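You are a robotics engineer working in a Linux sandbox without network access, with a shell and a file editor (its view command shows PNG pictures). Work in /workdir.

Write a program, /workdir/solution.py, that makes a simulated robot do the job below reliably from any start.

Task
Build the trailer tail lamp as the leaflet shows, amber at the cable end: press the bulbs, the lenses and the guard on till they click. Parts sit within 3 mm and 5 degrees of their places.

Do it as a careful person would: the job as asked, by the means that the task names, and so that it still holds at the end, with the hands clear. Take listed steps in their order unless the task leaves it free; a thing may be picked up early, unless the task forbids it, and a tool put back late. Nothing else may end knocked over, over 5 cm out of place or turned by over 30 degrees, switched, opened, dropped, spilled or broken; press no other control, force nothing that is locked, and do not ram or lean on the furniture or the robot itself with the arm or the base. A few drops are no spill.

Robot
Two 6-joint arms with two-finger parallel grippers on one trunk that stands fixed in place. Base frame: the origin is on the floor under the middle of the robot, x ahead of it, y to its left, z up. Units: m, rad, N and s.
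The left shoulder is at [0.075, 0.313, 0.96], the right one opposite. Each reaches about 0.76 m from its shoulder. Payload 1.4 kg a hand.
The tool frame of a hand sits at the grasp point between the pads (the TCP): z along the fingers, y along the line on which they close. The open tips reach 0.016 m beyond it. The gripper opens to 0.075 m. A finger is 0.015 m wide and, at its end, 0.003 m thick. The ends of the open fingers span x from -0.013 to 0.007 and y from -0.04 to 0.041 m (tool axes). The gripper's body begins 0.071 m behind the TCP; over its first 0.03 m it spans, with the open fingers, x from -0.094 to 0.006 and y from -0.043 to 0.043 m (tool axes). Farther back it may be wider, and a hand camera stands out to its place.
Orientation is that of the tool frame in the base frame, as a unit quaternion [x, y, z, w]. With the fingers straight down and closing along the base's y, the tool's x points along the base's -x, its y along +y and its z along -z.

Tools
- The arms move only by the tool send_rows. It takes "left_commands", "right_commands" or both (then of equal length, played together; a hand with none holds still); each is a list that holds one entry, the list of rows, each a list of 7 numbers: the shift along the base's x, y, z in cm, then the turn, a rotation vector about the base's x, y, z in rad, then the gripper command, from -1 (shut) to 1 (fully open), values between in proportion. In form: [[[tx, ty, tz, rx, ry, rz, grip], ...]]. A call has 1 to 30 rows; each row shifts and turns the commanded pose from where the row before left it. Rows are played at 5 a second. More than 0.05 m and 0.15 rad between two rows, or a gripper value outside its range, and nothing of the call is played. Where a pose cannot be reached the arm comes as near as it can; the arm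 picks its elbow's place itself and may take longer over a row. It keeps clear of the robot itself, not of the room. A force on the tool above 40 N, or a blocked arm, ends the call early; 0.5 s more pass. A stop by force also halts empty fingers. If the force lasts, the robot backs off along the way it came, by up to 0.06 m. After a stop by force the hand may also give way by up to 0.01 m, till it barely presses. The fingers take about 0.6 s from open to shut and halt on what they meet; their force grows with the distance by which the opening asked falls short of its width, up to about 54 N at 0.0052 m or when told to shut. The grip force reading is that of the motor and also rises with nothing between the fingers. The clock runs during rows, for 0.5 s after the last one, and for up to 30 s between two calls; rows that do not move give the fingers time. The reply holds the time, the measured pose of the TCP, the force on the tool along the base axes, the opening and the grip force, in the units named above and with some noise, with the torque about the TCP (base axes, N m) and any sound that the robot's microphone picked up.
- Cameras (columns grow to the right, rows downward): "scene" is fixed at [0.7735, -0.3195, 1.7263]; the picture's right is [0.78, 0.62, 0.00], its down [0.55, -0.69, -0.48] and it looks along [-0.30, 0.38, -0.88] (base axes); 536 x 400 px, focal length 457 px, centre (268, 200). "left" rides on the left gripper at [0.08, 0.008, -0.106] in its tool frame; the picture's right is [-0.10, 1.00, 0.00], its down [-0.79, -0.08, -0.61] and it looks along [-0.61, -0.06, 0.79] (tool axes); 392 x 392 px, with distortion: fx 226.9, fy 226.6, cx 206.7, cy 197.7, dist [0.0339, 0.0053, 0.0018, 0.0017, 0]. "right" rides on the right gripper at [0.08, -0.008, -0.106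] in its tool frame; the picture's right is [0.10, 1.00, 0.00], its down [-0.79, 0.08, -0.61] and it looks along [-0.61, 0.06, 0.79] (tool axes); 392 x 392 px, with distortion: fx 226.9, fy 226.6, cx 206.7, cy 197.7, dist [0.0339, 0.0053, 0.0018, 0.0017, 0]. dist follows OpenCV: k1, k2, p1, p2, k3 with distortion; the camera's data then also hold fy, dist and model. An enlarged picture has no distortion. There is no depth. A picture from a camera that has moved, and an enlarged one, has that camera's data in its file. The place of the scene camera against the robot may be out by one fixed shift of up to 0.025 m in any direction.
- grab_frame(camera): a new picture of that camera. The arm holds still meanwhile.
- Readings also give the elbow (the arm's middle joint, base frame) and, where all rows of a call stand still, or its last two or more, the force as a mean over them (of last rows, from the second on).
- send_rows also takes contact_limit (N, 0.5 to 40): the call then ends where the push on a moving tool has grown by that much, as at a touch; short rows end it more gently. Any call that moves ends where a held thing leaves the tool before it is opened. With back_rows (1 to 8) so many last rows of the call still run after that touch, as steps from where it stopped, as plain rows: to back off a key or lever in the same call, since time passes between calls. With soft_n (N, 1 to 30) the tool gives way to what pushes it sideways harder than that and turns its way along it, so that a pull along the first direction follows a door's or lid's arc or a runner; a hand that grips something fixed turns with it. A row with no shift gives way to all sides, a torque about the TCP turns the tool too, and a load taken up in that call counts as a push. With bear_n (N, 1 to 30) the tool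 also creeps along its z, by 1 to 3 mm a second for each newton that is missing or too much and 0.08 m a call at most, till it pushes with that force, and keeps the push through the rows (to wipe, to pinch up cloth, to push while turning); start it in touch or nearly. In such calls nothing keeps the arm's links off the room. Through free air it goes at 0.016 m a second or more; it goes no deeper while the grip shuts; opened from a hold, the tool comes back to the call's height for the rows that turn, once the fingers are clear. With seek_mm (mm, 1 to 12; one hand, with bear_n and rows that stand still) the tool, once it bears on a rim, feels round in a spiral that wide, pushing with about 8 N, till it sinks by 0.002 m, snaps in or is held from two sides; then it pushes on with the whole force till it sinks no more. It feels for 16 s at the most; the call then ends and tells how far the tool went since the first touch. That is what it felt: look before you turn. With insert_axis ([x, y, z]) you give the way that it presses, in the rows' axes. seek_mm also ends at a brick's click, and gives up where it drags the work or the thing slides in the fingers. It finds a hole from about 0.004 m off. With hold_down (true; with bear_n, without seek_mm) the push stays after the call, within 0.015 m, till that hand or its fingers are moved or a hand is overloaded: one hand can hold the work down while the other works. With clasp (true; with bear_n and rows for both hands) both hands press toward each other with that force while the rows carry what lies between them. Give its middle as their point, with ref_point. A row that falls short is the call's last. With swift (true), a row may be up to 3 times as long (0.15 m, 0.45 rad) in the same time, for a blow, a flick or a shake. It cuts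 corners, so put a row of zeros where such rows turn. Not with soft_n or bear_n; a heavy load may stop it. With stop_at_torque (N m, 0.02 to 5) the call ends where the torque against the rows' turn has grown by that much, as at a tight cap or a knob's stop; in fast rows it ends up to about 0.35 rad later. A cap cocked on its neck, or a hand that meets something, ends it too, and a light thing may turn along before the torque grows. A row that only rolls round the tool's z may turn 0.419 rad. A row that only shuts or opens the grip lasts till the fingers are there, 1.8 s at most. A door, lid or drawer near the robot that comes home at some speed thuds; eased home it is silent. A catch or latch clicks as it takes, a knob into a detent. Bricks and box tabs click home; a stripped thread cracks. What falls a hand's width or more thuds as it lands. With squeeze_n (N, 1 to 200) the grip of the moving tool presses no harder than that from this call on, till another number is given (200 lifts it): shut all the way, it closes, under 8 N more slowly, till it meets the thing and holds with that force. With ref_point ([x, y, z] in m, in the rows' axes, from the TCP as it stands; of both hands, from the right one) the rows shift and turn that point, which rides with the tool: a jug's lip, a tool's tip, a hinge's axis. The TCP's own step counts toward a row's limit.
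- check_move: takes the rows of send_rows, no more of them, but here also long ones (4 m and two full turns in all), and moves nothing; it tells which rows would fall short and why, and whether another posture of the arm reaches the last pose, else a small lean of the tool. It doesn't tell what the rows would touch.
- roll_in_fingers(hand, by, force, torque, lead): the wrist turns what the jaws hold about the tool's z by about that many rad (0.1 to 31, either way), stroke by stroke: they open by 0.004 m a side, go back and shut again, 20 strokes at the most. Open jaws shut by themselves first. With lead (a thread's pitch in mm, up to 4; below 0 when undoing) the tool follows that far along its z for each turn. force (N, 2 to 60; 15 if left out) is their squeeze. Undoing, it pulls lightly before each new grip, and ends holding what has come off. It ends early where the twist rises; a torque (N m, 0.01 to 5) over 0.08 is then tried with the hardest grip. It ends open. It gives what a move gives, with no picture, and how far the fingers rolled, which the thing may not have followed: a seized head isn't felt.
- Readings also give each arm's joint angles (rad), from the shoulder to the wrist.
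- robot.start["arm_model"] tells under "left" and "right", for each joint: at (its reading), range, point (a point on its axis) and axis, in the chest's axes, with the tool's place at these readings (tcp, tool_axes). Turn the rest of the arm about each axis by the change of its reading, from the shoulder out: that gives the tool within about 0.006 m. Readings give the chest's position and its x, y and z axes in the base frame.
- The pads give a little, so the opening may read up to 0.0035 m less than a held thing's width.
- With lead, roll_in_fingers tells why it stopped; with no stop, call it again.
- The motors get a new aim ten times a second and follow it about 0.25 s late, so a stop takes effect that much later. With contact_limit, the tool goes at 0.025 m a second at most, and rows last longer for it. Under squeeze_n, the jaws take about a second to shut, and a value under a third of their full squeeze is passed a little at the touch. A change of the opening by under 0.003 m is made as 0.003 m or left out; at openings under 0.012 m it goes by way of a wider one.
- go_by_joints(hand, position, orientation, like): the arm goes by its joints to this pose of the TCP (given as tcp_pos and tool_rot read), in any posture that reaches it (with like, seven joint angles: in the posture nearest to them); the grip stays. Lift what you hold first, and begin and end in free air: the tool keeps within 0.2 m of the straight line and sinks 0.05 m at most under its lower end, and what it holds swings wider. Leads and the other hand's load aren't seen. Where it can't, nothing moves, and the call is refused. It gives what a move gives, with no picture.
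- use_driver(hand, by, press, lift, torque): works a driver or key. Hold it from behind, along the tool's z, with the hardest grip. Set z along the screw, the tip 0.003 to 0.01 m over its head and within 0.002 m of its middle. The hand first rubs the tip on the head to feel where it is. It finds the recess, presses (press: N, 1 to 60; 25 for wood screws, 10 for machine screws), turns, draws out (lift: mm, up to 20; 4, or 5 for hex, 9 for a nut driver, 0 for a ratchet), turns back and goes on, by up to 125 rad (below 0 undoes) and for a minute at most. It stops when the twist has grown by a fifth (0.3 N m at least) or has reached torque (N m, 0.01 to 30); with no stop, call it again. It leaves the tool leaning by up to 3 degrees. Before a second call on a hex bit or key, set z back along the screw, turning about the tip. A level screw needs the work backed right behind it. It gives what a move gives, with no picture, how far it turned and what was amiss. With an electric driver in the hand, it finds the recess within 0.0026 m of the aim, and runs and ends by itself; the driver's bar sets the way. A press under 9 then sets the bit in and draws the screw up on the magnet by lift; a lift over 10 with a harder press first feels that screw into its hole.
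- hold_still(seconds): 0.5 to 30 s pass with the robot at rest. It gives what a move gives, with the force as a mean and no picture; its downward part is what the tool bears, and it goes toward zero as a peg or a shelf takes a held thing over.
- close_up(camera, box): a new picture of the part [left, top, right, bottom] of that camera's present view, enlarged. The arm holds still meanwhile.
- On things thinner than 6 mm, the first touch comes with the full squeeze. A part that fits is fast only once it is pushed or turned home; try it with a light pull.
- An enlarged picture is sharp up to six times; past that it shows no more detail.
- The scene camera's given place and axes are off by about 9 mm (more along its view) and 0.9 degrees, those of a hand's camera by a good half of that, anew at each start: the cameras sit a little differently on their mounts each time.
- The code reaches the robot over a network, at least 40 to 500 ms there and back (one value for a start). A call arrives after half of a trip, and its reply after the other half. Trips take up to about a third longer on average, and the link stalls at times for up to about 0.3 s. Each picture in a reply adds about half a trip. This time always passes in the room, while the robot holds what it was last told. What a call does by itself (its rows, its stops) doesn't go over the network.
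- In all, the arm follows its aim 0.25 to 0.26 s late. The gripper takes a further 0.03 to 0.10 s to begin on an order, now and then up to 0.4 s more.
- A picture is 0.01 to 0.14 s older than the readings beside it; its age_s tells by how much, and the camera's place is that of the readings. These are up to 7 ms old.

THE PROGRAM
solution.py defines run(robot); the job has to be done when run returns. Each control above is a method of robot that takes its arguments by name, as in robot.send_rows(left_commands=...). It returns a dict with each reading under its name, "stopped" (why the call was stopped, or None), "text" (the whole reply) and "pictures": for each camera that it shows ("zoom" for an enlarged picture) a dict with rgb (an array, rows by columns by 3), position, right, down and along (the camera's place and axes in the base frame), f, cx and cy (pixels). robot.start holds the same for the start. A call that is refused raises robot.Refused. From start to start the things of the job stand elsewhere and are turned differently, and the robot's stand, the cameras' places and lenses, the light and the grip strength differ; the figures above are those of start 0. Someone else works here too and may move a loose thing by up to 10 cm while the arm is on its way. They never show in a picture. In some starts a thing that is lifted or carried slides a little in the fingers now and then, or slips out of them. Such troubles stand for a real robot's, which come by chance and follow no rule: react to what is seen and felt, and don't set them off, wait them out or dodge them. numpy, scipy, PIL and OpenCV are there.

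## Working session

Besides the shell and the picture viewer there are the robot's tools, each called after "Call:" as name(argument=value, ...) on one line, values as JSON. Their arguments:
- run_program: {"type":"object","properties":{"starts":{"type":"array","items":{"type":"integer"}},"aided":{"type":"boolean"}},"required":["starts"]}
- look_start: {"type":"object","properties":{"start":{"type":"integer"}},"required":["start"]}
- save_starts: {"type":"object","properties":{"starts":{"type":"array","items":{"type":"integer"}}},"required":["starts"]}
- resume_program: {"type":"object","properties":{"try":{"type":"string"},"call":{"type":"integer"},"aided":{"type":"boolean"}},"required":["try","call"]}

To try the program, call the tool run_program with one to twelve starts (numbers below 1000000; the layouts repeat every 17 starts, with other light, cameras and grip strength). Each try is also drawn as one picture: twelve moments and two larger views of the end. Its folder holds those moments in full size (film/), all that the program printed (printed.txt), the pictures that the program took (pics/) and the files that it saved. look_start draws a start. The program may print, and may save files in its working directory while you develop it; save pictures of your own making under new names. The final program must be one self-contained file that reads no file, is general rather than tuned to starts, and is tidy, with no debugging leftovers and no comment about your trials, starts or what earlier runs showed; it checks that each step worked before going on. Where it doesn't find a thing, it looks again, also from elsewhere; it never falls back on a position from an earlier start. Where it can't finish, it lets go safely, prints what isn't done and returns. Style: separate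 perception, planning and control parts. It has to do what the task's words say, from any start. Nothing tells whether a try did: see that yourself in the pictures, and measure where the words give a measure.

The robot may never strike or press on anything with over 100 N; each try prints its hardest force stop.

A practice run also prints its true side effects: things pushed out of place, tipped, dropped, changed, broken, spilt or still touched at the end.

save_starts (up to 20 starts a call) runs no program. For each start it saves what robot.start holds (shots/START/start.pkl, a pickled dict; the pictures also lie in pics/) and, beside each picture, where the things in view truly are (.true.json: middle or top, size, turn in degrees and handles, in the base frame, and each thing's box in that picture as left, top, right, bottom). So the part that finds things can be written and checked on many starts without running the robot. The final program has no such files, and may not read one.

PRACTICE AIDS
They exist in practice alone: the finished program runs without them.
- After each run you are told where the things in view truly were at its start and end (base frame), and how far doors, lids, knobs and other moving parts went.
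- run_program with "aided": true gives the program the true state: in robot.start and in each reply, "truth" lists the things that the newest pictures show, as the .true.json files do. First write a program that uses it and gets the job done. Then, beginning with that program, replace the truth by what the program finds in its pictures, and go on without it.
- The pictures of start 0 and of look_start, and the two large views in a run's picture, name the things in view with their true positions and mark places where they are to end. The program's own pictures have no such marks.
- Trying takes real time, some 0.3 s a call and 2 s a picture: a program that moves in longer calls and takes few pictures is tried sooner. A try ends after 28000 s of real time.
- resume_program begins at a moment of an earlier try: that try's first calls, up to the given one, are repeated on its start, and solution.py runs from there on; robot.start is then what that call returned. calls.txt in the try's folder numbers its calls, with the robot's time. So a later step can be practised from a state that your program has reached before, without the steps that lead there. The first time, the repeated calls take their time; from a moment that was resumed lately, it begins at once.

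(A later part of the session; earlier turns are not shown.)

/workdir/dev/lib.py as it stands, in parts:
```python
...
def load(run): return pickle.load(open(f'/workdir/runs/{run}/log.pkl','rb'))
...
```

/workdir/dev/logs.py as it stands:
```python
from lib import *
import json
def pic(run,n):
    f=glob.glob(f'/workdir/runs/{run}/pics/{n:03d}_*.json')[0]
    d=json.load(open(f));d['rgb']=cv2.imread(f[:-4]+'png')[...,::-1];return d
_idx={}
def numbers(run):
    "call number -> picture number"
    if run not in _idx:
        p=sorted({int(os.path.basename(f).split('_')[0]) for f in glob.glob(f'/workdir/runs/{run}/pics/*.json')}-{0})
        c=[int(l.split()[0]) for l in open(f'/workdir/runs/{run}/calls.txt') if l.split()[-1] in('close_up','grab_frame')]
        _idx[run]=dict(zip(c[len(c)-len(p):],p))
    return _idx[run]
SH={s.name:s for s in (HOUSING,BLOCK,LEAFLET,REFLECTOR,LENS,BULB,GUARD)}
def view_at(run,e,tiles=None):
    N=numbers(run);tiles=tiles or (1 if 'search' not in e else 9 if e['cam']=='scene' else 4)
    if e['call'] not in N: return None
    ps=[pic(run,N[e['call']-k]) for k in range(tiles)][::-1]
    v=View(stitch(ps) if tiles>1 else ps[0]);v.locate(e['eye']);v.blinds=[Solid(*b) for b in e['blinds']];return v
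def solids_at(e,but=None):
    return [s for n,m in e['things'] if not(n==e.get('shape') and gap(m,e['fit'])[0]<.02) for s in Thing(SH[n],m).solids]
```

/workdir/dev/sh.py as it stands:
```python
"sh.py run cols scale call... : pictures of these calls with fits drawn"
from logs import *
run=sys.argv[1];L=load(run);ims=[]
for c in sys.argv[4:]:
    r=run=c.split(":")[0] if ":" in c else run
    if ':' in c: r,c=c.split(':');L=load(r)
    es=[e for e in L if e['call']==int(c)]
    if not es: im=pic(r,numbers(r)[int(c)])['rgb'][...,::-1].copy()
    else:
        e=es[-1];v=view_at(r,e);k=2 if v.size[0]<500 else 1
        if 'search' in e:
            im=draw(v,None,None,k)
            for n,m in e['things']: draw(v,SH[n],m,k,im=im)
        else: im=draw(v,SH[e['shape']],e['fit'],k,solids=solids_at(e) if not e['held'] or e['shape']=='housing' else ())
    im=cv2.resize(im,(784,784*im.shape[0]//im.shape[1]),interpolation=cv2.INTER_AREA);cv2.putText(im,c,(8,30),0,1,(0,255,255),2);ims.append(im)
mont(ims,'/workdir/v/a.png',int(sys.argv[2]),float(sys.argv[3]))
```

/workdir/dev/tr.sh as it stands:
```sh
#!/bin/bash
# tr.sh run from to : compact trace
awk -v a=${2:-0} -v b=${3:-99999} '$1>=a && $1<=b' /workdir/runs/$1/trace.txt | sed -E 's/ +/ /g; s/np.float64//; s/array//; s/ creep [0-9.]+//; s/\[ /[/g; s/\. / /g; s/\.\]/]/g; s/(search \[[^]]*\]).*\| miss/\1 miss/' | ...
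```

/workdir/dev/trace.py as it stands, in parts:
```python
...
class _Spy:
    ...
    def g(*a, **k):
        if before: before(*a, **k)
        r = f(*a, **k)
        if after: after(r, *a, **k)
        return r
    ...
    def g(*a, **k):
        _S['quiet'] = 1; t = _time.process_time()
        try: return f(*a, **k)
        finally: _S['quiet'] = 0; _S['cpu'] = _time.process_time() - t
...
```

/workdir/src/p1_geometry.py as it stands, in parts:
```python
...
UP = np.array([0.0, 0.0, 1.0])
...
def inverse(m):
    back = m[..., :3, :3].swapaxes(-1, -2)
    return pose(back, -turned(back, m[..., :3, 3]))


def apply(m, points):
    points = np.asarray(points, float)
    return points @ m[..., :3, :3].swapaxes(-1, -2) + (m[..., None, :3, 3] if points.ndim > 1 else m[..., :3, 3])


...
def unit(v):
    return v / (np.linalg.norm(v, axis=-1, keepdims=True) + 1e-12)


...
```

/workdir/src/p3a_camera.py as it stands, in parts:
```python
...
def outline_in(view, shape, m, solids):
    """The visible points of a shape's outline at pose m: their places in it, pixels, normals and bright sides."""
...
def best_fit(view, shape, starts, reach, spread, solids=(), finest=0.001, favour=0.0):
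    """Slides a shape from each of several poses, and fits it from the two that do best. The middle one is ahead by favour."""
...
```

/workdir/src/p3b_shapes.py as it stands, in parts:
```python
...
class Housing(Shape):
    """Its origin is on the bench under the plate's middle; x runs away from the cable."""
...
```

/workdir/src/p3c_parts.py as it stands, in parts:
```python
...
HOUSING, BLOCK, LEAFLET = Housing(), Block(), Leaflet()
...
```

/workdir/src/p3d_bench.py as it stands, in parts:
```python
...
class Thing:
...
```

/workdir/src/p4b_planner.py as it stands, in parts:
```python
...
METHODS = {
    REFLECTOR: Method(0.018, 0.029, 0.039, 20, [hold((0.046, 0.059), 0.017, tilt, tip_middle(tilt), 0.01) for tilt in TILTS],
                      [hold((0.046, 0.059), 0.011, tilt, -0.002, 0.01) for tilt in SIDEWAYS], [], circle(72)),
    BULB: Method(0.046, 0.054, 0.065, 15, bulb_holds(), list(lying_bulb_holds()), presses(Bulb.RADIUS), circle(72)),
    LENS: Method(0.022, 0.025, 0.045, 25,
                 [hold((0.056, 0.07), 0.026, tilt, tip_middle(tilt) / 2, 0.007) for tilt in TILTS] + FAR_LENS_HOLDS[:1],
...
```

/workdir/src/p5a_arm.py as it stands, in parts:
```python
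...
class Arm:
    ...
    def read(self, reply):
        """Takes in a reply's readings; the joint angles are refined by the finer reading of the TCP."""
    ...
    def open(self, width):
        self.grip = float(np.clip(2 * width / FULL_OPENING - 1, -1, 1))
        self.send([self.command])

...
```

Call:
run_program(starts=[34,37,39,40,42,47])

```text
start 34: the program ran to its end; ended at 1870 s after 781 calls; force stops 0; side effects: none; picture: runs/028_start34/film.png
truly, at the start (base frame, m): tail lamp housing middle [0.447, 0.146, 0.757], turned -47.0 degrees; reflector middle [0.525, 0.489, 0.751], turned -58.0 degrees; reflector middle [0.284, 0.591, 0.751], turned 8.0 degrees; reflector middle [0.408, 0.361, 0.751], turned 56.0 degrees; reflector middle [0.35, 0.416, 0.751], turned 67.0 degrees; amber bulb middle [0.365, 0.027, 0.75], turned 163.0 degrees; amber lens middle [0.645, -0.171, 0.763], turned -83.0 degrees; clear bulb middle [0.271, 0.19, 0.75], turned -65.0 degrees; red lens middle [0.739, -0.074, 0.763], turned 46.0 degrees; clear bulb middle [0.389, -0.02, 0.75], turned -113.0 degrees; red lens middle [0.65, -0.053, 0.763], turned -137.0 degrees; clear bulb middle [0.303, 0.08, 0.75], turned 131.0 degrees; white lens middle [0.682, 0.059, 0.763], turned -64.0 degrees; stone guard middle [0.542, 0.213, 0.771], turned 143.0 degrees
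truly, at the end (base frame, m): tail lamp housing middle [0.446, 0.145, 0.757], turned -47.0 degrees; reflector middle [0.529, 0.055, 0.769], turned -87.0 degrees; amber lens middle [0.391, 0.205, 0.785], turned -36.0 degrees; clear bulb middle [0.529, 0.055, 0.778], turned 171.0 degrees; red lens middle [0.483, 0.105, 0.785], turned 111.0 degrees; red lens middle [0.437, 0.155, 0.785], turned -53.0 degrees; white lens middle [0.529, 0.055, 0.785], turned -124.0 degrees; stone guard middle [0.46, 0.13, 0.789], turned 133.0 degrees
Setback: the left arm was stopped: stopped in row 5 (left hand): the held thing left the tool; the commanded pose is now the measured one
Setback: the bulb did not go into its seat
Setback: the bulb did not go into its seat
Setback: the lens did not go into its seat
Setback: the right hand does not come to rest where it should
Setback: the right hand does not come to rest where it should
Setback: the lens did not go into its seat
The lamp is built.

start 37: the program ran to its end; ended at 1454 s after 663 calls; force stops 0; side effects: none; picture: runs/028_start37/film.png
truly, at the start (base frame, m): tail lamp housing middle [0.437, -0.334, 0.757], turned -89.0 degrees; reflector middle [0.422, -0.063, 0.751], turned 160.0 degrees; reflector middle [0.636, -0.255, 0.751], turned 92.0 degrees; reflector middle [0.638, -0.048, 0.751], turned -80.0 degrees; reflector middle [0.59, -0.138, 0.751], turned 6.0 degrees; amber bulb middle [0.275, -0.327, 0.75], turned -18.0 degrees; amber lens middle [0.306, -0.578, 0.763], turned -20.0 degrees; clear bulb middle [0.3, -0.134, 0.75], turned 143.0 degrees; red lens middle [0.619, -0.704, 0.763], turned 175.0 degrees; clear bulb middle [0.345, -0.517, 0.75], turned -44.0 degrees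; red lens middle [0.466, -0.602, 0.763], turned -74.0 degrees; clear bulb middle [0.261, -0.264, 0.75], turned 89.0 degrees; white lens middle [0.606, -0.597, 0.763], turned 7.0 degrees; stone guard middle [0.54, -0.386, 0.771], turned -88.0 degrees; end cover middle [0.435, 0.555, 0.755], turned -90.0 degrees; field yoke middle [0.45, 0.665, 0.774], turned -90.0 degrees
truly, at the end (base frame, m): tail lamp housing middle [0.437, -0.334, 0.757], turned -89.0 degrees; reflector middle [0.439, -0.456, 0.769], turned 23.0 degrees; reflector middle [0.437, -0.388, 0.769], turned -158.0 degrees; amber lens middle [0.436, -0.252, 0.785], turned -149.0 degrees; red lens middle [0.438, -0.388, 0.785], turned -101.0 degrees; red lens middle [0.437, -0.32, 0.785], turned 131.0 degrees; clear bulb middle [0.439, -0.456, 0.778], turned 136.0 degrees; white lens middle [0.439, -0.456, 0.785], turned -36.0 degrees; stone guard middle [0.437, -0.354, 0.789], turned -89.0 degrees; end cover middle [0.435, 0.555, 0.755], turned -90.0 degrees; field yoke middle [0.45, 0.665, 0.774], turned -90.0 degrees
Setback: the bulb did not go into its seat
Setback: the bulb did not go into its seat
The lamp is built.

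start 39: the program ran to its end; ended at 1638 s after 711 calls; force stops 0; side effects: none; picture: runs/028_start39/film.png
truly, at the start (base frame, m): tail lamp housing middle [0.43, -0.26, 0.757], turned -90.0 degrees; reflector middle [0.455, 0.118, 0.751], turned 71.0 degrees; reflector middle [0.475, -0.011, 0.751], turned 131.0 degrees; reflector middle [0.573, 0.06, 0.751], turned 157.0 degrees; reflector middle [0.305, -0.074, 0.751], turned 159.0 degrees; amber bulb middle [0.363, -0.326, 0.751], turned -26.0 degrees; amber lens middle [0.369, -0.629, 0.763], turned 131.0 degrees; clear bulb middle [0.365, -0.188, 0.75], turned -16.0 degrees; red lens middle [0.507, -0.501, 0.763], turned -47.0 degrees; clear bulb middle [0.317, -0.458, 0.75], turned -63.0 degrees; red lens middle [0.404, -0.514, 0.763], turned -94.0 degrees; clear bulb middle [0.261, -0.242, 0.75], turned -143.0 degrees; white lens middle [0.628, -0.526, 0.763], turned 118.0 degrees; stone guard middle [0.577, -0.206, 0.771], turned -112.0 degrees; end cover middle [0.435, 0.655, 0.755], turned -90.0 degrees
truly, at the end (base frame, m): tail lamp housing middle [0.43, -0.26, 0.757], turned -90.0 degrees; reflector middle [0.43, -0.315, 0.769], turned -69.0 degrees; reflector middle [0.43, -0.246, 0.769], turned 71.0 degrees; reflector middle [0.43, -0.382, 0.769], turned 2.0 degrees; amber lens middle [0.43, -0.178, 0.785], turned 121.0 degrees; clear bulb middle [0.43, -0.382, 0.778], turned 107.0 degrees; red lens middle [0.43, -0.314, 0.785], turned -24.0 degrees; red lens middle [0.43, -0.246, 0.785], turned 176.0 degrees; white lens middle [0.43, -0.382, 0.785], turned -124.0 degrees; stone guard middle [0.43, -0.28, 0.789], turned -90.0 degrees; end cover middle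 [0.435, 0.655, 0.755], turned -90.0 degrees
Setback: the fingers missed the reflector
Setback: the bulb did not go into its seat
The lamp is built.

start 40: the program ran to its end; ended at 1494 s after 641 calls; force stops 0; side effects: none; picture: runs/028_start40/film.png
truly, at the start (base frame, m): tail lamp housing middle [0.453, -0.281, 0.757], turned -90.0 degrees; reflector middle [0.542, 0.063, 0.751], turned 173.0 degrees; reflector middle [0.379, 0.114, 0.751], turned -119.0 degrees; reflector middle [0.461, 0.085, 0.751], turned 173.0 degrees; reflector middle [0.292, -0.023, 0.751], turned 10.0 degrees; amber bulb middle [0.315, -0.308, 0.765], turned -90.0 degrees; amber lens middle [0.346, -0.608, 0.763], turned 41.0 degrees; clear bulb middle [0.351, -0.243, 0.75], turned -152.0 degrees; red lens middle [0.573, -0.681, 0.763], turned -171.0 degrees; clear bulb middle [0.312, -0.46, 0.75], turned 174.0 degrees; red lens middle [0.462, -0.624, 0.763], turned 35.0 degrees; clear bulb middle [0.315, -0.252, 0.765], turned -90.0 degrees; white lens middle [0.593, -0.513, 0.763], turned 131.0 degrees; stone guard middle [0.581, -0.282, 0.771], turned 105.0 degrees
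truly, at the end (base frame, m): tail lamp housing middle [0.454, -0.281, 0.757], turned -90.0 degrees; reflector middle [0.452, -0.403, 0.769], turned 23.0 degrees; reflector middle [0.453, -0.266, 0.769], turned 100.0 degrees; reflector middle [0.453, -0.335, 0.769], turned -5.0 degrees; reflector middle [0.455, -0.199, 0.769], turned -164.0 degrees; amber bulb middle [0.455, -0.199, 0.778], turned -124.0 degrees; amber lens middle [0.455, -0.199, 0.785], turned -90.0 degrees; clear bulb middle [0.453, -0.403, 0.778], turned -80.0 degrees; red lens middle [0.454, -0.335, 0.785], turned -109.0 degrees; red lens middle [0.454, -0.267, 0.785], turned -117.0 degrees; clear bulb middle [0.454, -0.267, 0.778], turned -135.0 degrees; white lens middle [0.453, -0.403, 0.785], turned 99.0 degrees; stone guard middle [0.454, -0.301, 0.789], turned 90.0 degrees; end cover middle [0.435, 0.655, 0.755], turned -90.0 degrees
Setback: the right arm was stopped: stopped in row 12 (right hand): the held thing left the tool; the commanded pose is now the measured one
Setback: the bulb did not go into its seat
Setback: the fingers missed the lens
The lamp is built.

start 42: the program ran to its end; ended at 1361 s after 552 calls; force stops 0; side effects: none; picture: runs/028_start42/film.png
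truly, at the start (base frame, m): tail lamp housing middle [0.38, 0.24, 0.757], turned -90.0 degrees; reflector middle [0.191, 0.29, 0.751], turned -20.0 degrees; reflector middle [0.459, 0.506, 0.751], turned -19.0 degrees; reflector middle [0.572, 0.391, 0.751], turned 17.0 degrees; reflector middle [0.446, 0.595, 0.751], turned 39.0 degrees; amber bulb middle [0.265, 0.192, 0.765], turned -90.0 degrees; amber lens middle [0.437, -0.143, 0.763], turned -120.0 degrees; clear bulb middle [0.304, 0.311, 0.75], turned -66.0 degrees; red lens middle [0.633, -0.183, 0.763], turned -4.0 degrees; clear bulb middle [0.314, 0.115, 0.75], turned -8.0 degrees; red lens middle [0.483, 0.053, 0.763], turned -71.0 degrees; clear bulb middle [0.265, 0.248, 0.765], turned -90.0 degrees; white lens middle [0.602, -0.088, 0.763], turned -26.0 degrees; stone guard middle [0.493, 0.269, 0.771], turned 90.0 degrees; leaflet middle [0.757, 0.3, 0.873], turned -89.0 degrees
truly, at the end (base frame, m): tail lamp housing middle [0.381, 0.24, 0.757], turned -90.0 degrees; reflector middle [0.38, 0.118, 0.769], turned -157.0 degrees; reflector middle [0.38, 0.187, 0.769], turned -71.0 degrees; amber lens middle [0.381, 0.322, 0.785], turned -171.0 degrees; clear bulb middle [0.381, 0.186, 0.778], turned 140.0 degrees; red lens middle [0.633, -0.183, 0.763], turned -4.0 degrees; clear bulb middle [0.38, 0.118, 0.778], turned -169.0 degrees; red lens middle [0.381, 0.254, 0.785], turned -25.0 degrees; white lens middle [0.602, -0.088, 0.763], turned -26.0 degrees; stone guard middle [0.493, 0.269, 0.771], turned 90.0 degrees
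Setback: the right hand does not see the housing
Setback: the right hand does not see the housing
Setback: the right hand does not see the housing
Setback: the right hand does not see the housing
Setback: the right hand does not see the housing
Setback: the right hand does not see the housing
Setback: the right hand does not see the housing
Not done: red lens, clear lens, guard

start 47: the program ran to its end; ended at 803 s after 367 calls; force stops 0; side effects: none; picture: runs/028_start47/film.png
truly, at the start (base frame, m): tail lamp housing middle [0.502, -0.165, 0.757], turned -92.0 degrees; reflector middle [0.687, 0.081, 0.751], turned 10.0 degrees; reflector middle [0.508, 0.215, 0.751], turned -64.0 degrees; reflector middle [0.52, 0.074, 0.751], turned -139.0 degrees; reflector middle [0.608, 0.164, 0.751], turned 148.0 degrees; amber bulb middle [0.325, -0.207, 0.75], turned -107.0 degrees; amber lens middle [0.394, -0.53, 0.763], turned 136.0 degrees; clear bulb middle [0.402, -0.034, 0.75], turned 100.0 degrees; red lens middle [0.507, -0.557, 0.763], turned -176.0 degrees; clear bulb middle [0.414, -0.338, 0.75], turned 91.0 degrees; red lens middle [0.493, -0.419, 0.763], turned 110.0 degrees; clear bulb middle [0.365, -0.152, 0.765], turned -90.0 degrees; white lens middle [0.694, -0.442, 0.763], turned 26.0 degrees; stone guard middle [0.624, -0.117, 0.771], turned -95.0 degrees
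truly, at the end (base frame, m): tail lamp housing middle [0.481, -0.153, 0.77], turned -64.0 degrees; reflector middle [0.687, 0.081, 0.751], turned 10.0 degrees; reflector middle [0.528, 0.277, 0.751], turned -122.0 degrees; reflector middle [0.446, -0.08, 0.788], turned -103.0 degrees; reflector middle [0.608, 0.164, 0.751], turned 148.0 degrees; amber bulb middle [0.325, -0.207, 0.75], turned -107.0 degrees; amber lens middle [0.394, -0.53, 0.763], turned 136.0 degrees; clear bulb middle [0.4, -0.035, 0.752], turned 135.0 degrees; red lens middle [0.507, -0.557, 0.763], turned -176.0 degrees; clear bulb middle [0.414, -0.338, 0.75], turned 91.0 degrees; red lens middle [0.493, -0.419, 0.763], turned 110.0 degrees; clear bulb middle [0.365, -0.152, 0.765], turned -90.0 degrees; white lens middle [0.694, -0.442, 0.763], turned 26.0 degrees; stone guard middle [0.627, -0.115, 0.771], turned -94.0 degrees
Setback: no reflector for this place can be taken
Not done: reflector, reflector, reflector, reflector, amber bulb, clear bulb, clear bulb, clear bulb, amber lens, red lens, red lens, clear lens, guard
```

```bash
cd /workdir; W=190 dev/tr.sh 028_start47 0 370 | grep -v "fit housing" | head -120
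```

```text
 12 find_housing ('1.16', ([518., -168., 735]), (-91.3)) cpu 2
 12 search [518 -168 760] miss [] cpu 15
 12 === FIT reflector -0.102 t=13
 12 FETCH left cost 1.3 tilt 32 az -52 at [536 90 740] w 46
 12 CALIBRATE left
 18 find_housing ('1.06', ([509.6, -191.8, 742 ]), (-90.3)) cpu 2
 38 model 11 11 [0 20 3 11 8 27 2 -1 3 16 12 6 9 -17 15 -6 2 -7 -5 -2 1]
 38 FETCH left cost 0.1 tilt 32 az -52 at [536 90 740] w 46
 41 fit reflector sup 0.93 q 0.88 [-1.4 2 0.8] [-2 2 1]
 43 miss 0.5/1.1 |
 43 fit reflector sup 0.83 q 0.81 [-0 0.6 0.9] [1 2 0]
 47 miss v 1.1/1.1 1.3/-0.9 1.3/-0.9
 47 shut 45.2
 49 fit reflector sup 0.83 q 0.80 [-0.7 0.1 0.5] [2 3 -6]
 49 in hand [1.1 -0.4 0.6 -3.6 2.6 -10.7]
 49 PUT left cost 0.0 tilt 32 az -76 at [520 -66 769] w 46
 52 fit reflector sup 0.83 q 0.79 [0 -0.2 -0 ] [-2 -1 -4]
 52 in hand [1.2 -0.4 0.6 -5.7 4.9 -14.3]
 60 miss 1.4/4.6 2.3/-3.2 0.9/-4.3 1.8/2.6 1.3/4.0(8,-4,1N) 1.5/1.8 0.7/-0.9 |
 60 fit reflector sup 0.81 q 0.80 [-0 0 0] [-0 0 0]
 60 in hand [1.2 -0.4 0.6 -6 5.3 -13.6]
 65 miss v 1.2/2.7 0.5/1.4 0.5/1.4 1.0/-3.5
 65 fit reflector sup 0.94 q 0.79 [-0.2 0.7 0.2] [4 0 -3]
 65 in hand [0.8 -0.4 1.1 -6.8 1.3 -16.4]
 69 miss 1.7/-3.2
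 74 find_housing ('0.81', ([506.3, -151.9, 752.4]), (-63.3)) cpu 2
 74 inspect None
 76 fit reflector sup 0.54 q 0.64 [2.5 -2 -0 ] [1 -1 0]
 76 inspect False
 78 fit reflector sup 0.50 q 0.62 [2.5 -2 -0.1] [2 -1 0]
 78 inspect False
 78 !!! TAKE BACK
 78 FETCH None
 78 !!! LOST reflector [702.2 99.1 740 ]
 78 !!! LOST reflector [622.2 181.8 740 ]
 78 !!! LOST reflector [521.2 231.1 740 ]
 78 !!! LOST reflector [460.7 -61 758 ]
 78 !!! SETBACK no reflector for this place can be taken
 83 search [579 201 760] miss ['reflector'] cpu 4
 89 search [460 -75 760] miss ['reflector'] cpu 5
 94 search [742 84 760] miss ['reflector'] cpu 6
 100 search [627 282 760] miss ['reflector'] cpu 5
 106 search [462 -202 760] miss [] cpu 6
 106 FETCH left cost 0.0 tilt 21 az -44 at [522 236 740] w 46
 109 fit reflector sup 0.15 q 0.13 [-1.3 19.8 -0.7] [-0 -0 0]
 109 !!! LOST reflector [521.8 235.6 740 ]
 115 search [532 238 760] miss [] cpu 5
 115 FETCH left cost 0.0 tilt 22 az 55 at [540 295 740] w 46
 118 fit reflector sup 0.93 q 0.85 [-1.5 1.2 2.2] [13 -3 48]
 120 miss 0.7/1.9 |
 120 fit reflector sup 0.93 q 0.85 [-0.4 0.1 2.1] [14 -0 -1]
 124 miss v 0.6/1.9 1.1/-0.3 1.1/-0.3
 124 shut 45.2
 126 fit reflector sup 0.87 q 0.77 [-0.3 1 0.4] [2 -2 -0]
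 126 in hand [1.7 -0.3 -0.3 -0.7 -3.2 -2.7]
 126 PUT left cost 0.0 tilt 22 az -63 at [461 -61 769] w 46
 134 find_housing ('1.00', ([507.5, -151.1, 752.3]), (-63.2)) cpu 2
 134 PUT left cost 0.0 tilt 22 az -63 at [462 -60 769] w 46
 141 find_housing ('0.98', ([508 , -151.1, 752.8]), (-63.3)) cpu 2
 141 PUT left cost 0.0 tilt 22 az -63 at [462 -60 769] w 46
 148 find_housing ('0.99', ([507.7, -151 , 752.5]), (-63.3)) cpu 2
 148 PUT left cost 0.0 tilt 22 az -63 at [462 -60 769] w 46
 156 find_housing ('0.99', ([507.7, -151.2, 752.6]), (-63.3)) cpu 2
 156 PUT left cost 0.0 tilt 22 az -63 at [462 -60 769] w 46
 163 find_housing ('0.98', ([507.9, -150.9, 752.4]), (-63.2)) cpu 2
 163 PUT left cost 0.0 tilt 22 az -63 at [462 -60 769] w 46
 170 find_housing ('0.99', ([507.6, -151 , 752.4]), (-63.3)) cpu 2
 170 PUT left cost 0.0 tilt 22 az -63 at [462 -60 769] w 46
 178 find_housing ('0.98', ([507.5, -151.1, 752.4]), (-63.2)) cpu 2
 178 PUT left cost 0.0 tilt 22 az -63 at [462 -60 769] w 46
 185 find_housing ('0.99', ([507.8, -151.1, 752.9]), (-63.2)) cpu 2
 185 PUT left cost 0.0 tilt 22 az -63 at [462 -60 769] w 46
 192 find_housing ('0.98', ([507.6, -151 , 752.4]), (-63.2)) cpu 1
 192 PUT left cost 0.0 tilt 22 az -63 at [462 -60 769] w 46
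 200 find_housing ('0.99', ([507.7, -151.3, 752.6]), (-63.3)) cpu 1
 200 PUT left cost 0.0 tilt 22 az -63 at [462 -60 769] w 46
 208 find_housing ('1.00', ([507.5, -151.1, 752.4]), (-63.3)) cpu 1
 208 PUT left cost 0.0 tilt 22 az -63 at [462 -60 769] w 46
 216 find_housing ('0.99', ([507.7, -150.9, 752.7]), (-63.2)) cpu 1
 216 PUT left cost 0.0 tilt 22 az -63 at [462 -60 769] w 46
 224 find_housing ('0.99', ([507.8, -151 , 752.6]), (-63.3)) cpu 1
 224 PUT left cost 0.0 tilt 22 az -63 at [462 -60 769] w 46
 231 find_housing ('0.99', ([507.7, -151.4, 752.8]), (-63.2)) cpu 1
 231 PUT left cost 0.0 tilt 22 az -63 at [462 -60 769] w 46
 239 find_housing ('1.00', ([507.7, -151.2, 752.6]), (-63.2)) cpu 1
 239 PUT left cost 0.0 tilt 22 az -63 at [462 -60 769] w 46
 246 find_housing ('0.98', ([507.8, -151.2, 752.6]), (-63.2)) cpu 1
 246 PUT left cost 0.0 tilt 22 az -63 at [462 -60 769] w 46
 254 find_housing ('1.00', ([507.7, -151.1, 752.4]), (-63.2)) cpu 1
 254 PUT left cost 0.0 tilt 22 az -63 at [462 -60 769] w 46
 262 find_housing ('1.00', ([507.7, -150.9, 752.5]), (-63.2)) cpu 1
 262 PUT left cost 0.0 tilt 22 az -63 at [462 -60 769] w 46
 269 find_housing ('0.99', ([507.6, -151 , 752.7]), (-63.3)) cpu 1
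 269 PUT left cost 0.0 tilt 22 az -63 at [462 -60 769] w 46
 276 find_housing ('0.99', ([507.7, -151 , 752.5]), (-63.2)) cpu 1
 276 PUT left cost 0.0 tilt 22 az -63 at [462 -60 769] w 46
 284 find_housing ('0.99', ([507.8, -151.3, 752.6]), (-63.2)) cpu 1
 284 PUT left cost 0.0 tilt 22 az -63 at [462 -60 769] w 46
 292 find_housing ('0.99', ([507.8, -151 , 752.5]), (-63.2)) cpu 1
 292 PUT left cost 0.0 tilt 22 az -63 at [462 -60 769] w 46
 300 find_housing ('0.99', ([507.8, -151 , 752.6]), (-63.2)) cpu 1
 300 PUT left cost 0.0 tilt 22 az -63 at [462 -60 769] w 46
 308 find_housing ('0.99', ([507.7, -151.1, 752.6]), (-63.3)) cpu 1
 308 PUT left cost 0.0 tilt 22 az -63 at [462 -60 769] w 46
 316 find_housing ('0.99', ([507.7, -150.9, 752.7]), (-63.3)) cpu 1
 316 PUT left cost 0.0 tilt 22 az -63 at [462 -60 769] w 46
 324 find_housing ('0.98', ([507.4, -151.2, 752.6]), (-63.3)) cpu 1
 324 PUT left cost 0.0 tilt 22 az -63 at [462 -60 769] w 46
 332 find_housing ('0.99', ([507.9, -151 , 752.4]), (-63.2)) cpu 1
 332 PUT left cost 0.0 tilt 22 az -63 at [462 -60 769] w 46
 339 find_housing ('0.99', ([507.6, -151 , 752.6]), (-63.2)) cpu 1
 339 PUT left cost 0.0 tilt 22 az -63 at [462 -60 769] w 46
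 346 find_housing ('0.99', ([507.8, -151.1, 752.9]), (-63.2)) cpu 1
 346 PUT left cost 0.0 tilt 22 az -63 at [462 -60 769] w 46
 354 find_housing ('0.99', ([507.6, -151 , 752.6]), (-63.2)) cpu 1
 354 ASIDE left cost 0.0 tilt 22 az 0 at [538 296 740] w 46
 357 fit reflector sup 0.89 q 0.76 [-0.6 0 0.4] [0 -3 -0]
 357 in hand [1.2 -0.3 0.3 -0.6 -0.2 -2.9]
 367 miss 0.3/3.2 | v 0.1/2.7 0.4/2.5 1.7/2.1(-3,1,5N) 1.9/2.8(-3,1,7N)
 367 END t=803 cpu=111
```

```bash
cd /workdir/dev; export OMP_NUM_THREADS=1; sed -n 58,76p ../runs/028_start47/calls.txt | xargs; python3 sh.py 028_start47 3 0.6 51 60 65 69 76 129
```

```text
58 133.2 s send_rows 59 136.4 s send_rows 60 136.5 s close_up 61 138.9 s send_rows 62 140.8 s send_rows 63 142.4 s send_rows 64 144.0 s send_rows 65 144.1 s close_up 66 145.7 s send_rows 67 151.3 s send_rows 68 155.4 s send_rows 69 155.5 s grab_frame 70 159.9 s send_rows 71 160.1 s close_up 72 160.2 s close_up 73 160.4 s close_up 74 160.6 s close_up 75 162.3 s grab_frame 76 162.6 s close_up
```

View /workdir/v/a.png

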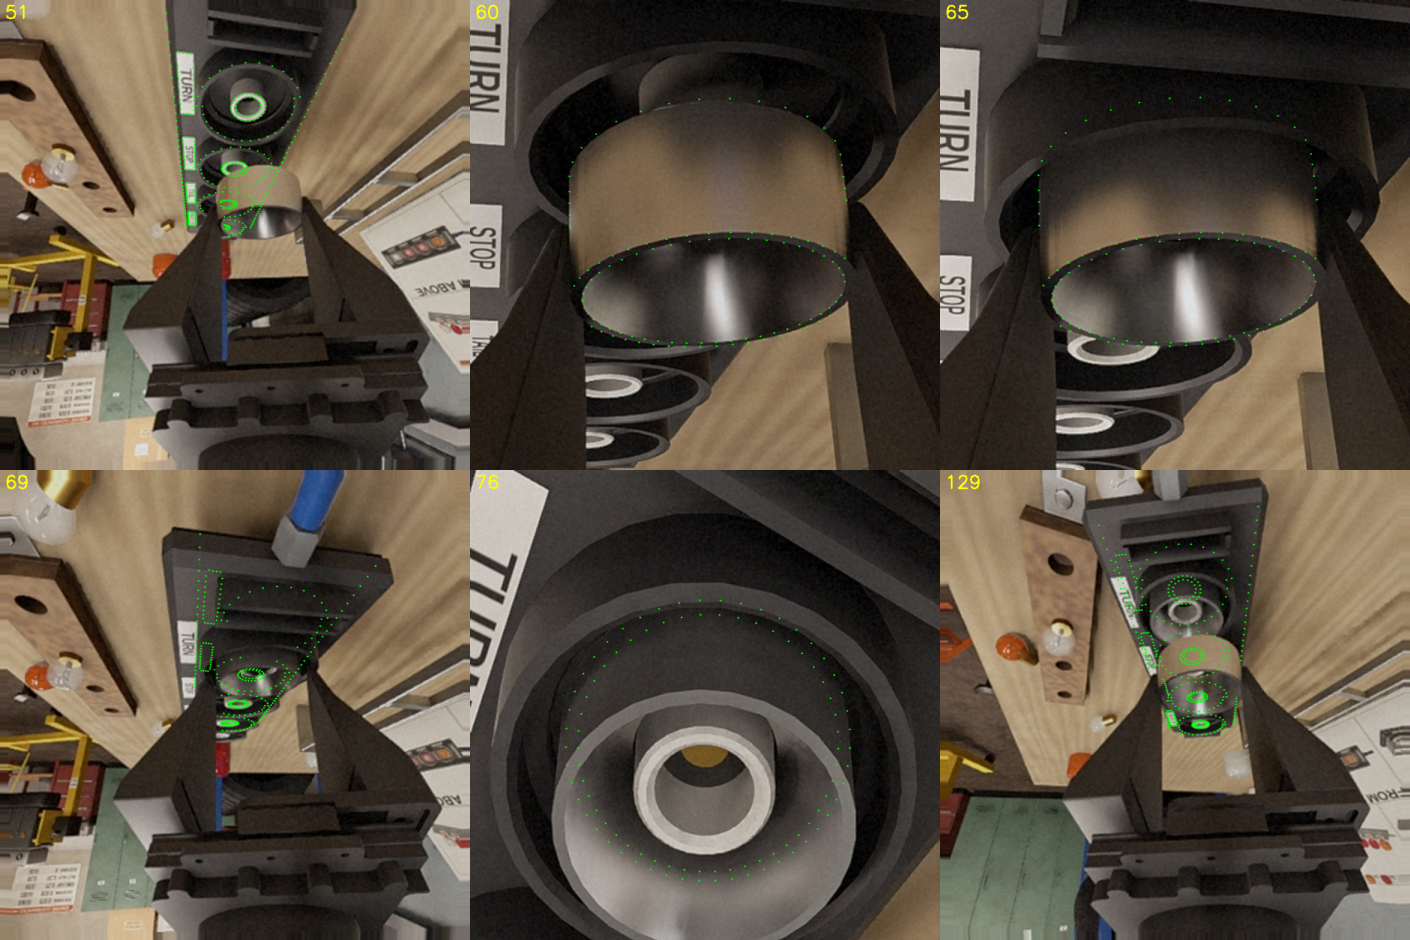

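```bash
cd /workdir; W=190 dev/tr.sh 028_start42 0 900 | grep -n "CALIB\|find_h\|FETCH\|===" | tail -32 | head -14; for s in 34 37 39 40; do echo "--- $s"; W=200 dev/tr.sh 028_start$s | grep -B5 "SETBACK" | grep -v "fit " | cut -c1-200; done
```

```text
313: 455 find_housing None cpu 1
314: 460 find_housing None cpu 1
316: 460 FETCH right cost 2.3 tilt 31 az -12 at [622 -175 740] w 56
317: 460 CALIBRATE right
318: 465 find_housing None cpu 1
319: 470 find_housing None cpu 1
320: 475 find_housing None cpu 1
322: 475 FETCH right cost 2.3 tilt 31 az -12 at [622 -175 740] w 56
323: 475 CALIBRATE right
324: 480 find_housing None cpu 1
325: 485 find_housing None cpu 1
326: 490 find_housing None cpu 1
328: 490 FETCH right cost 2.3 tilt 31 az -12 at [622 -175 740] w 56
329: 490 CALIBRATE right
--- 34
 126 shut 45.1
 128 in hand [2.1 0.1 0.3 1.5 6.9 -4.4]
 128 PUT left cost 0.0 tilt 42 az -45 at [507 25 769] w 46
 129 TEXT ['stopped in row 5 (left hand): the held thing left the tool; the commanded pose is now the measured one']
 129 !!! SETBACK the left arm was stopped: stopped in row 5 (left hand): the held thing left the tool; the commanded pose is now the measured one
--
 213 in hand [0 0 0 0 0 0]
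 221 miss 1.0/-0.5 0.8/-0.2 0.7/-1.2 | v 3.2/3.2 3.9/3.0(-1,0,6N) 6.5/2.6 8.8/2.0(-2,2,7N)
 221 in hand [2.4 0 -1 -12.2 -76 8.4]
 222 miss 8.3/2.9(-2,2,7N)
 222 !!! SETBACK the bulb did not go into its seat
--
 276 in hand [-1.2 -0.3 3.8 -8.1 1.9 -26.7]
 283 miss 1.0/0.2 0.5/-0.1 | v 0.6/3.5 3.2/3.2(-4,2,8N) 6.5/2.8(-3,1,8N) 10.0/2.4(-3,2,7N)
 283 in hand [0 0 0 0 0 0]
 284 miss 7.1/3.6(-3,2,7N)
 284 !!! SETBACK the bulb did not go into its seat
--
 637 in hand [0.3 -0.4 -0.6 -15.7 -30.6 -11.4]
 639 miss v 0.7/0.0 0.7/0.0
 639 in hand [0 0 0 0 0 0]
 640 miss 6.5/9.1
 640 !!! SETBACK the lens did not go into its seat
--
 640 LAY None
 643 in hand [0 0 0 0 0 0]
 653 miss 1.3/6.3 1.5/5.8 1.8/5.6 2.3/5.2 1.7/5.1 1.8/4.9(-4,-1,5N) 2.7/4.8 1.9/4.9 4.1/-11.3 4.5/-10.4(-5,-2,4N)
 653 !!! SETBACK the right hand does not come to rest where it should
--
 653 LAY None
 656 in hand [2.8 -0.2 1.6 -1.7 20.2 -31 ]
 666 miss 5.0/12.1 2.7/9.2 4.1/8.7(-4,-2,5N) 2.7/8.3 3.1/8.1(-1,0,6N) 3.3/7.9(-3,-3,6N) 3.3/7.8(-3,-1,8N) 3.4/7.6(0,0,9N) 3.5/7.2(-4,-1,8N) 3.7/7.2(0,-0,10N)
 666 !!! SETBACK the right hand does not come to rest where it should
--
 678 in hand [0 0 0 0 0 0]
 687 miss 6.0/-1.7(6,2,2N) 0.9/-3.5 4.0/-5.8 1.5/-1.9 1.8/-4.3 3.2/-5.4 1.7/2.8 1.5/-4.1 |
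 687 in hand [0.4 3 -0 -11.7 -64.1 11.5]
 694 miss 2.1/3.8 1.5/-1.1 0.4/-0.4 | v 1.3/15.9(-6,-2,5N) 2.0/15.9 3.8/14.7 3.8/14.7
 694 !!! SETBACK the lens did not go into its seat
--- 37
 238 in hand [-1.2 0.9 0.5 54.3 -5.7 16.5]
 243 miss 0.8/-0.8 1.0/0.4 1.2/1.4 0.3/-0.3 |
 243 in hand [-2 0.9 1.5 53.7 -7.5 16.1]
 249 miss 0.4/-0.1 | v 0.7/3.5 0.7/3.3(-1,1,6N) 0.8/3.2(-2,2,8N) 1.0/3.1(-2,3,9N)
 249 !!! SETBACK the bulb did not go into its seat
--
 255 in hand [-1.4 0.7 1.3 38.8 -85.8 -0.3]
 257 miss 0.6/-1.5 |
 257 in hand [-2.1 0.7 2.1 36.4 -83.1 0.3]
 262 miss v 1.3/3.8(-3,1,8N) 4.1/3.3(-3,1,6N) 6.7/3.2(-4,1,7N) 8.2/2.8(-4,0,9N)
 262 !!! SETBACK the bulb did not go into its seat
--- 39
 164 FETCH right cost 0.2 tilt 42 az 32 at [564 94 740] w 46
 170 miss 2.4/7.1 0.8/1.2 |
 172 miss v 4.0/-3.4 4.0/-3.4
 172 !!! SETBACK the fingers missed the reflector
--
 298 in hand [0 0 0 0 0 0]
 304 miss 0.8/0.3 2.5/-1.8 2.1/0.6 1.3/0.2 0.8/0.5 |
 304 in hand [-0.6 0 1.1 -11.6 -5.1 -4.4]
 310 miss 1.5/0.6 0.1/-1.2 | v 0.4/4.5 1.7/3.7(-1,-0,6N) 4.7/3.5(-2,0,8N) 4.7/3.5(-2,0,8N)
 310 !!! SETBACK the bulb did not go into its seat
--- 40
 313 miss 1.6/3.2 1.4/-1.2 0.7/-0.4 |
 316 miss v 0.2/0.9 0.2/0.9
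 316 shut 22.7
 317 TEXT ['stopped in row 12 (right hand): the held thing left the tool; the commanded pose is now the measured one']
 317 !!! SETBACK the right arm was stopped: stopped in row 12 (right hand): the held thing left the tool; the commanded pose is now the measured one
--
 343 in hand [0.5 0.6 -0.9 43.4 9.8 13.2]
 347 miss 0.8/0.6 1.2/0.1 0.4/-0.1 |
 347 in hand [-2.2 0.7 -0.2 45.3 -61.3 27.8]
 353 miss 0.4/-1.4 | v 0.9/3.1(-2,2,6N) 1.5/2.8(-2,2,8N) 1.9/2.8(-2,3,8N) 3.9/2.8(-3,1,9N)
 353 !!! SETBACK the bulb did not go into its seat
--
 530 miss 0.7/-1.8 |
 537 miss 2.4/5.6 3.8/-11.2 1.8/1.9(7,-4,2N) 3.2/-7.2(6,-3,-0N) 2.0/3.9 0.5/2.8 |
 541 miss v 3.5/9.4 3.6/3.5 4.0/1.0 4.0/1.0
 541 !!! SETBACK the fingers missed the lens
```

```bash
cd /workdir/dev; export OMP_NUM_THREADS=1; cat > t43.py <<'E'
"housing refitted in the close-ups at entry height"
from logs import *
import re
name=sys.argv[1]
for run in sys.argv[2:]:
    L=load(run);tr=open(f'/workdir/runs/{run}/trace.txt').read().splitlines();H=None;o=[]
    fails=[int(l.split()[0]) for l in tr if 'did not go' in l]
    for i,e in enumerate(L):
        if e.get('shape')=='housing': H=e;n=0
        elif e.get('shape')==name and e['held'] and H and H['held'] and e['call']-H['call']<25:
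            h=H['fit'];loc=apply(inverse(h),apply(e['fit'],SH[name].feet[0]))
            if abs(loc[2]-(METHODS[SH[name]].entry+SH[name].feet[0][2]))>.006 or abs(loc[1])>.01: continue
            v=view_at(run,e);x=min(Housing.WELLS,key=lambda x:abs(x-loc[0]))
            S=[s for n,m in e['things'] if n!='housing' for s in Thing(SH[n],m).solids]+Thing(SH[name],e['fit']).solids
            f=best_fit(v,HOUSING,[h],.003,[.002]*3+[.005]*3,S,.0007)
            n=len(outline_in(v,HOUSING,f.pose,S)[0])
            ax=unit(e['tcp'][:3,0]*(1,1,0));R=np.array([ax,np.cross(UP,ax),UP]);w=(x,0,.032)
            d=R@(apply(f.pose,w)-apply(h,w))*1000;m=R@(apply(e['fit'],SH[name].feet[0])-apply(f.pose,w))*1000
            nxt=next((g for g in L[i+1:] if g.get('shape')==name),None)
            o.append('%d t%.0f n%d s%.2f d(%.1f,%.1f,%.1f) m(%.1f,%.1f)%s'%(e['call'],np.degrees(np.arcsin(-e['tcp'][2,0])),n,f.support,*d,*m[:2],' FAIL' if any(0<c-e['call']<8 for c in fails) else ''))
    print(run,*o,sep='\n  ')
E
python3 t43.py bulb 028_start{34,37,39,40,42}
```

```text
028_start34
  210 t55 n82 s0.49 d(-1.8,0.6,-1.6) m(8.0,-1.3)
  213 t58 n49 s0.33 d(-0.5,1.0,-0.0) m(4.3,-1.8)
  229 t62 n30 s0.60 d(2.4,-1.7,0.2) m(-4.3,1.4)
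  234 t62 n30 s0.60 d(2.0,-1.9,-0.1) m(-3.0,2.3)
  273 t44 n102 s0.69 d(-1.4,0.4,-1.1) m(2.9,-0.1)
  276 t45 n103 s0.71 d(-0.5,0.5,-1.0) m(2.7,-0.5)
  293 t65 n32 s0.75 d(1.3,-0.4,0.4) m(-0.4,-0.2)
  352 t49 n23 s0.43 d(1.9,-2.0,-0.5) m(0.6,2.1)
  355 t51 n35 s0.14 d(-0.7,2.2,2.3) m(1.2,-2.5)
  413 t49 n17 s0.47 d(-1.2,0.1,-1.0) m(3.7,-0.3)
  418 t50 n18 s0.39 d(0.1,0.4,-0.6) m(1.2,-0.7)
028_start37
  197 t-32 n66 s0.94 d(-0.2,-0.4,-1.3) m(0.4,0.1)
  238 t58 n47 s0.72 d(0.3,0.8,1.0) m(2.2,-1.1)
  243 t55 n62 s0.61 d(1.2,0.1,1.1) m(-0.2,-0.1) FAIL
  255 t55 n34 s0.59 d(0.5,0.2,1.9) m(4.6,0.1) FAIL
  257 t60 n29 s0.69 d(0.8,0.3,1.7) m(0.4,0.3) FAIL
  290 t48 n32 s0.50 d(0.2,0.1,-0.0) m(0.4,-0.2)
  354 t50 n26 s0.46 d(1.3,1.1,1.4) m(-0.4,-1.2)
  420 t50 n19 s0.63 d(-0.8,-0.2,0.1) m(0.5,0.8)
028_start39
  259 t52 n32 s0.47 d(0.4,0.3,1.2) m(-1.0,-0.1)
  298 t55 n27 s0.65 d(1.4,0.6,1.2) m(4.7,-0.7)
  304 t59 n24 s0.71 d(1.0,1.1,1.0) m(-0.2,-1.4) FAIL
  316 t58 n32 s0.69 d(0.9,1.0,0.3) m(-1.5,-0.8)
  375 t50 n20 s0.25 d(0.6,1.4,0.3) m(-1.2,-1.1)
  442 t50 n14 s0.79 d(-0.8,-0.1,-0.0) m(-1.7,0.5)
  446 t49 n17 s0.76 d(-0.6,-0.0,-0.0) m(-0.2,-0.2)
028_start40
  183 t17 n145 s0.85 d(0.1,0.4,-1.1) m(-0.6,-0.8)
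  224 t16 n89 s0.83 d(0.1,0.6,-1.1) m(-0.4,0.2)
  264 t56 n25 s0.44 d(1.0,0.7,1.4) m(0.2,0.0)
  343 t54 n26 s0.31 d(-1.0,2.1,3.3) m(-0.6,-1.5)
  347 t53 n22 s0.30 d(-0.7,-0.3,2.3) m(5.7,0.5) FAIL
  366 t62 n23 s0.70 d(1.1,-0.2,0.7) m(-1.5,-0.7)
028_start42
  168 t17 n91 s0.63 d(0.2,0.7,0.6) m(-1.1,0.0)
  207 t15 n72 s0.71 d(-0.6,0.4,-0.5) m(0.8,-0.6)
  284 t50 n21 s0.38 d(0.6,0.1,-0.4) m(-0.9,-0.0)
  345 t49 n18 s0.56 d(-0.3,-0.1,0.4) m(-0.1,0.6)
```

```bash
cd /workdir/dev; export OMP_NUM_THREADS=1; python3 sh.py 028_start34 4 0.48 210 213 221 283 028_start37:243 028_start37:255 028_start39:304 028_start40:347;  cd ..; W=130 dev/tr.sh 028_start34 198 222 | grep -v "=="; W=130 dev/tr.sh 028_start37 228 243 | grep -v "=="
```

```text
 198 miss 2.2/1.5 0.6/-0.4 |
 198 fit bulb sup 0.79 q 0.77 [0.1 0.1 -2.2] [-4 -2 -1]
 201 miss v 1.1/0.1 1.1/0.1
 201 shut 22.9
 203 fit bulb sup 0.77 q 0.78 [-0.5 -0.2 -2.2] [-36 -20 8]
 203 in hand [3.1 0.1 -1.1 -16.8 -37.9 3.1]
 203 PUT left cost 0.0 tilt 50 az -46 at [365 171 794] w 24
 206 fit housing sup 0.66 q 0.49 [-0.4 -0.5 -0.7] [5 -8 -1]
 207 fit bulb sup 0.76 q 0.72 [1.1 -0.9 0.1] [34 29 3]
 207 in hand [4.7 -0 -1.8 -13.9 -82.6 3.4]
 210 miss 1.0/-0.7 0.2/1.5 |
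 210 fit bulb sup 0.77 q 0.68 [-3.2 3.6 -3.2] [49 31 -22]
 210 in hand [-0.3 -0.4 0.1 -25.1 -139.2 -19.9]
 213 miss 0.7/1.5 0.6/-0.5 |
 213 fit bulb sup 0.73 q 0.66 [-2.1 2.3 -0.2] [28 26 -29]
 213 in hand [0 0 0 0 0 0]
 221 miss 1.0/-0.5 0.8/-0.2 0.7/-1.2 | v 3.2/3.2 3.9/3.0(-1,0,6N) 6.5/2.6 8.8/2.0(-2,2,7N)
 221 fit bulb sup 0.83 q 0.62 [1.2 -1.3 0.9] [42 65 -5]
 221 in hand [2.4 0 -1 -12.2 -76 8.4]
 222 miss 8.3/2.9(-2,2,7N)
 222 !!! SETBACK the bulb did not go into its seat
 222 PUT left cost 0.4 tilt 60 az 22 at [365 171 794] w 24
 228 miss v 1.5/1.2 1.3/-0.1 1.3/-0.1
 228 shut 22.6
 230 fit bulb sup 0.86 q 0.85 [-1.7 0 -0.9] [38 -28 -11]
 230 in hand [0.4 0.7 -1.5 39.1 -37.7 4.1]
 230 PUT right cost 0.0 tilt 54 az -68 at [442 -324 794] w 24
 232 fit housing sup 0.67 q 0.37 [-0.3 -0.4 -0.1] [5 -4 -1]
 233 fit bulb sup 0.76 q 0.81 [0.5 -1 0.1] [10 6 -4]
 233 in hand [1.3 0.6 -2.3 34.6 -48.7 3.4]
 238 miss 0.7/1.9 0.8/0.2 1.2/0.1 0.4/0.2 |
 238 fit bulb sup 0.85 q 0.84 [-1.4 3.3 -0 ] [-40 -15 24]
 238 in hand [-1.2 0.9 0.5 54.3 -5.7 16.5]
 243 miss 0.8/-0.8 1.0/0.4 1.2/1.4 0.3/-0.3 |
 243 fit bulb sup 0.88 q 0.87 [-0.4 1.2 -0 ] [2 0 -1]
 243 in hand [-2 0.9 1.5 53.7 -7.5 16.1]
```

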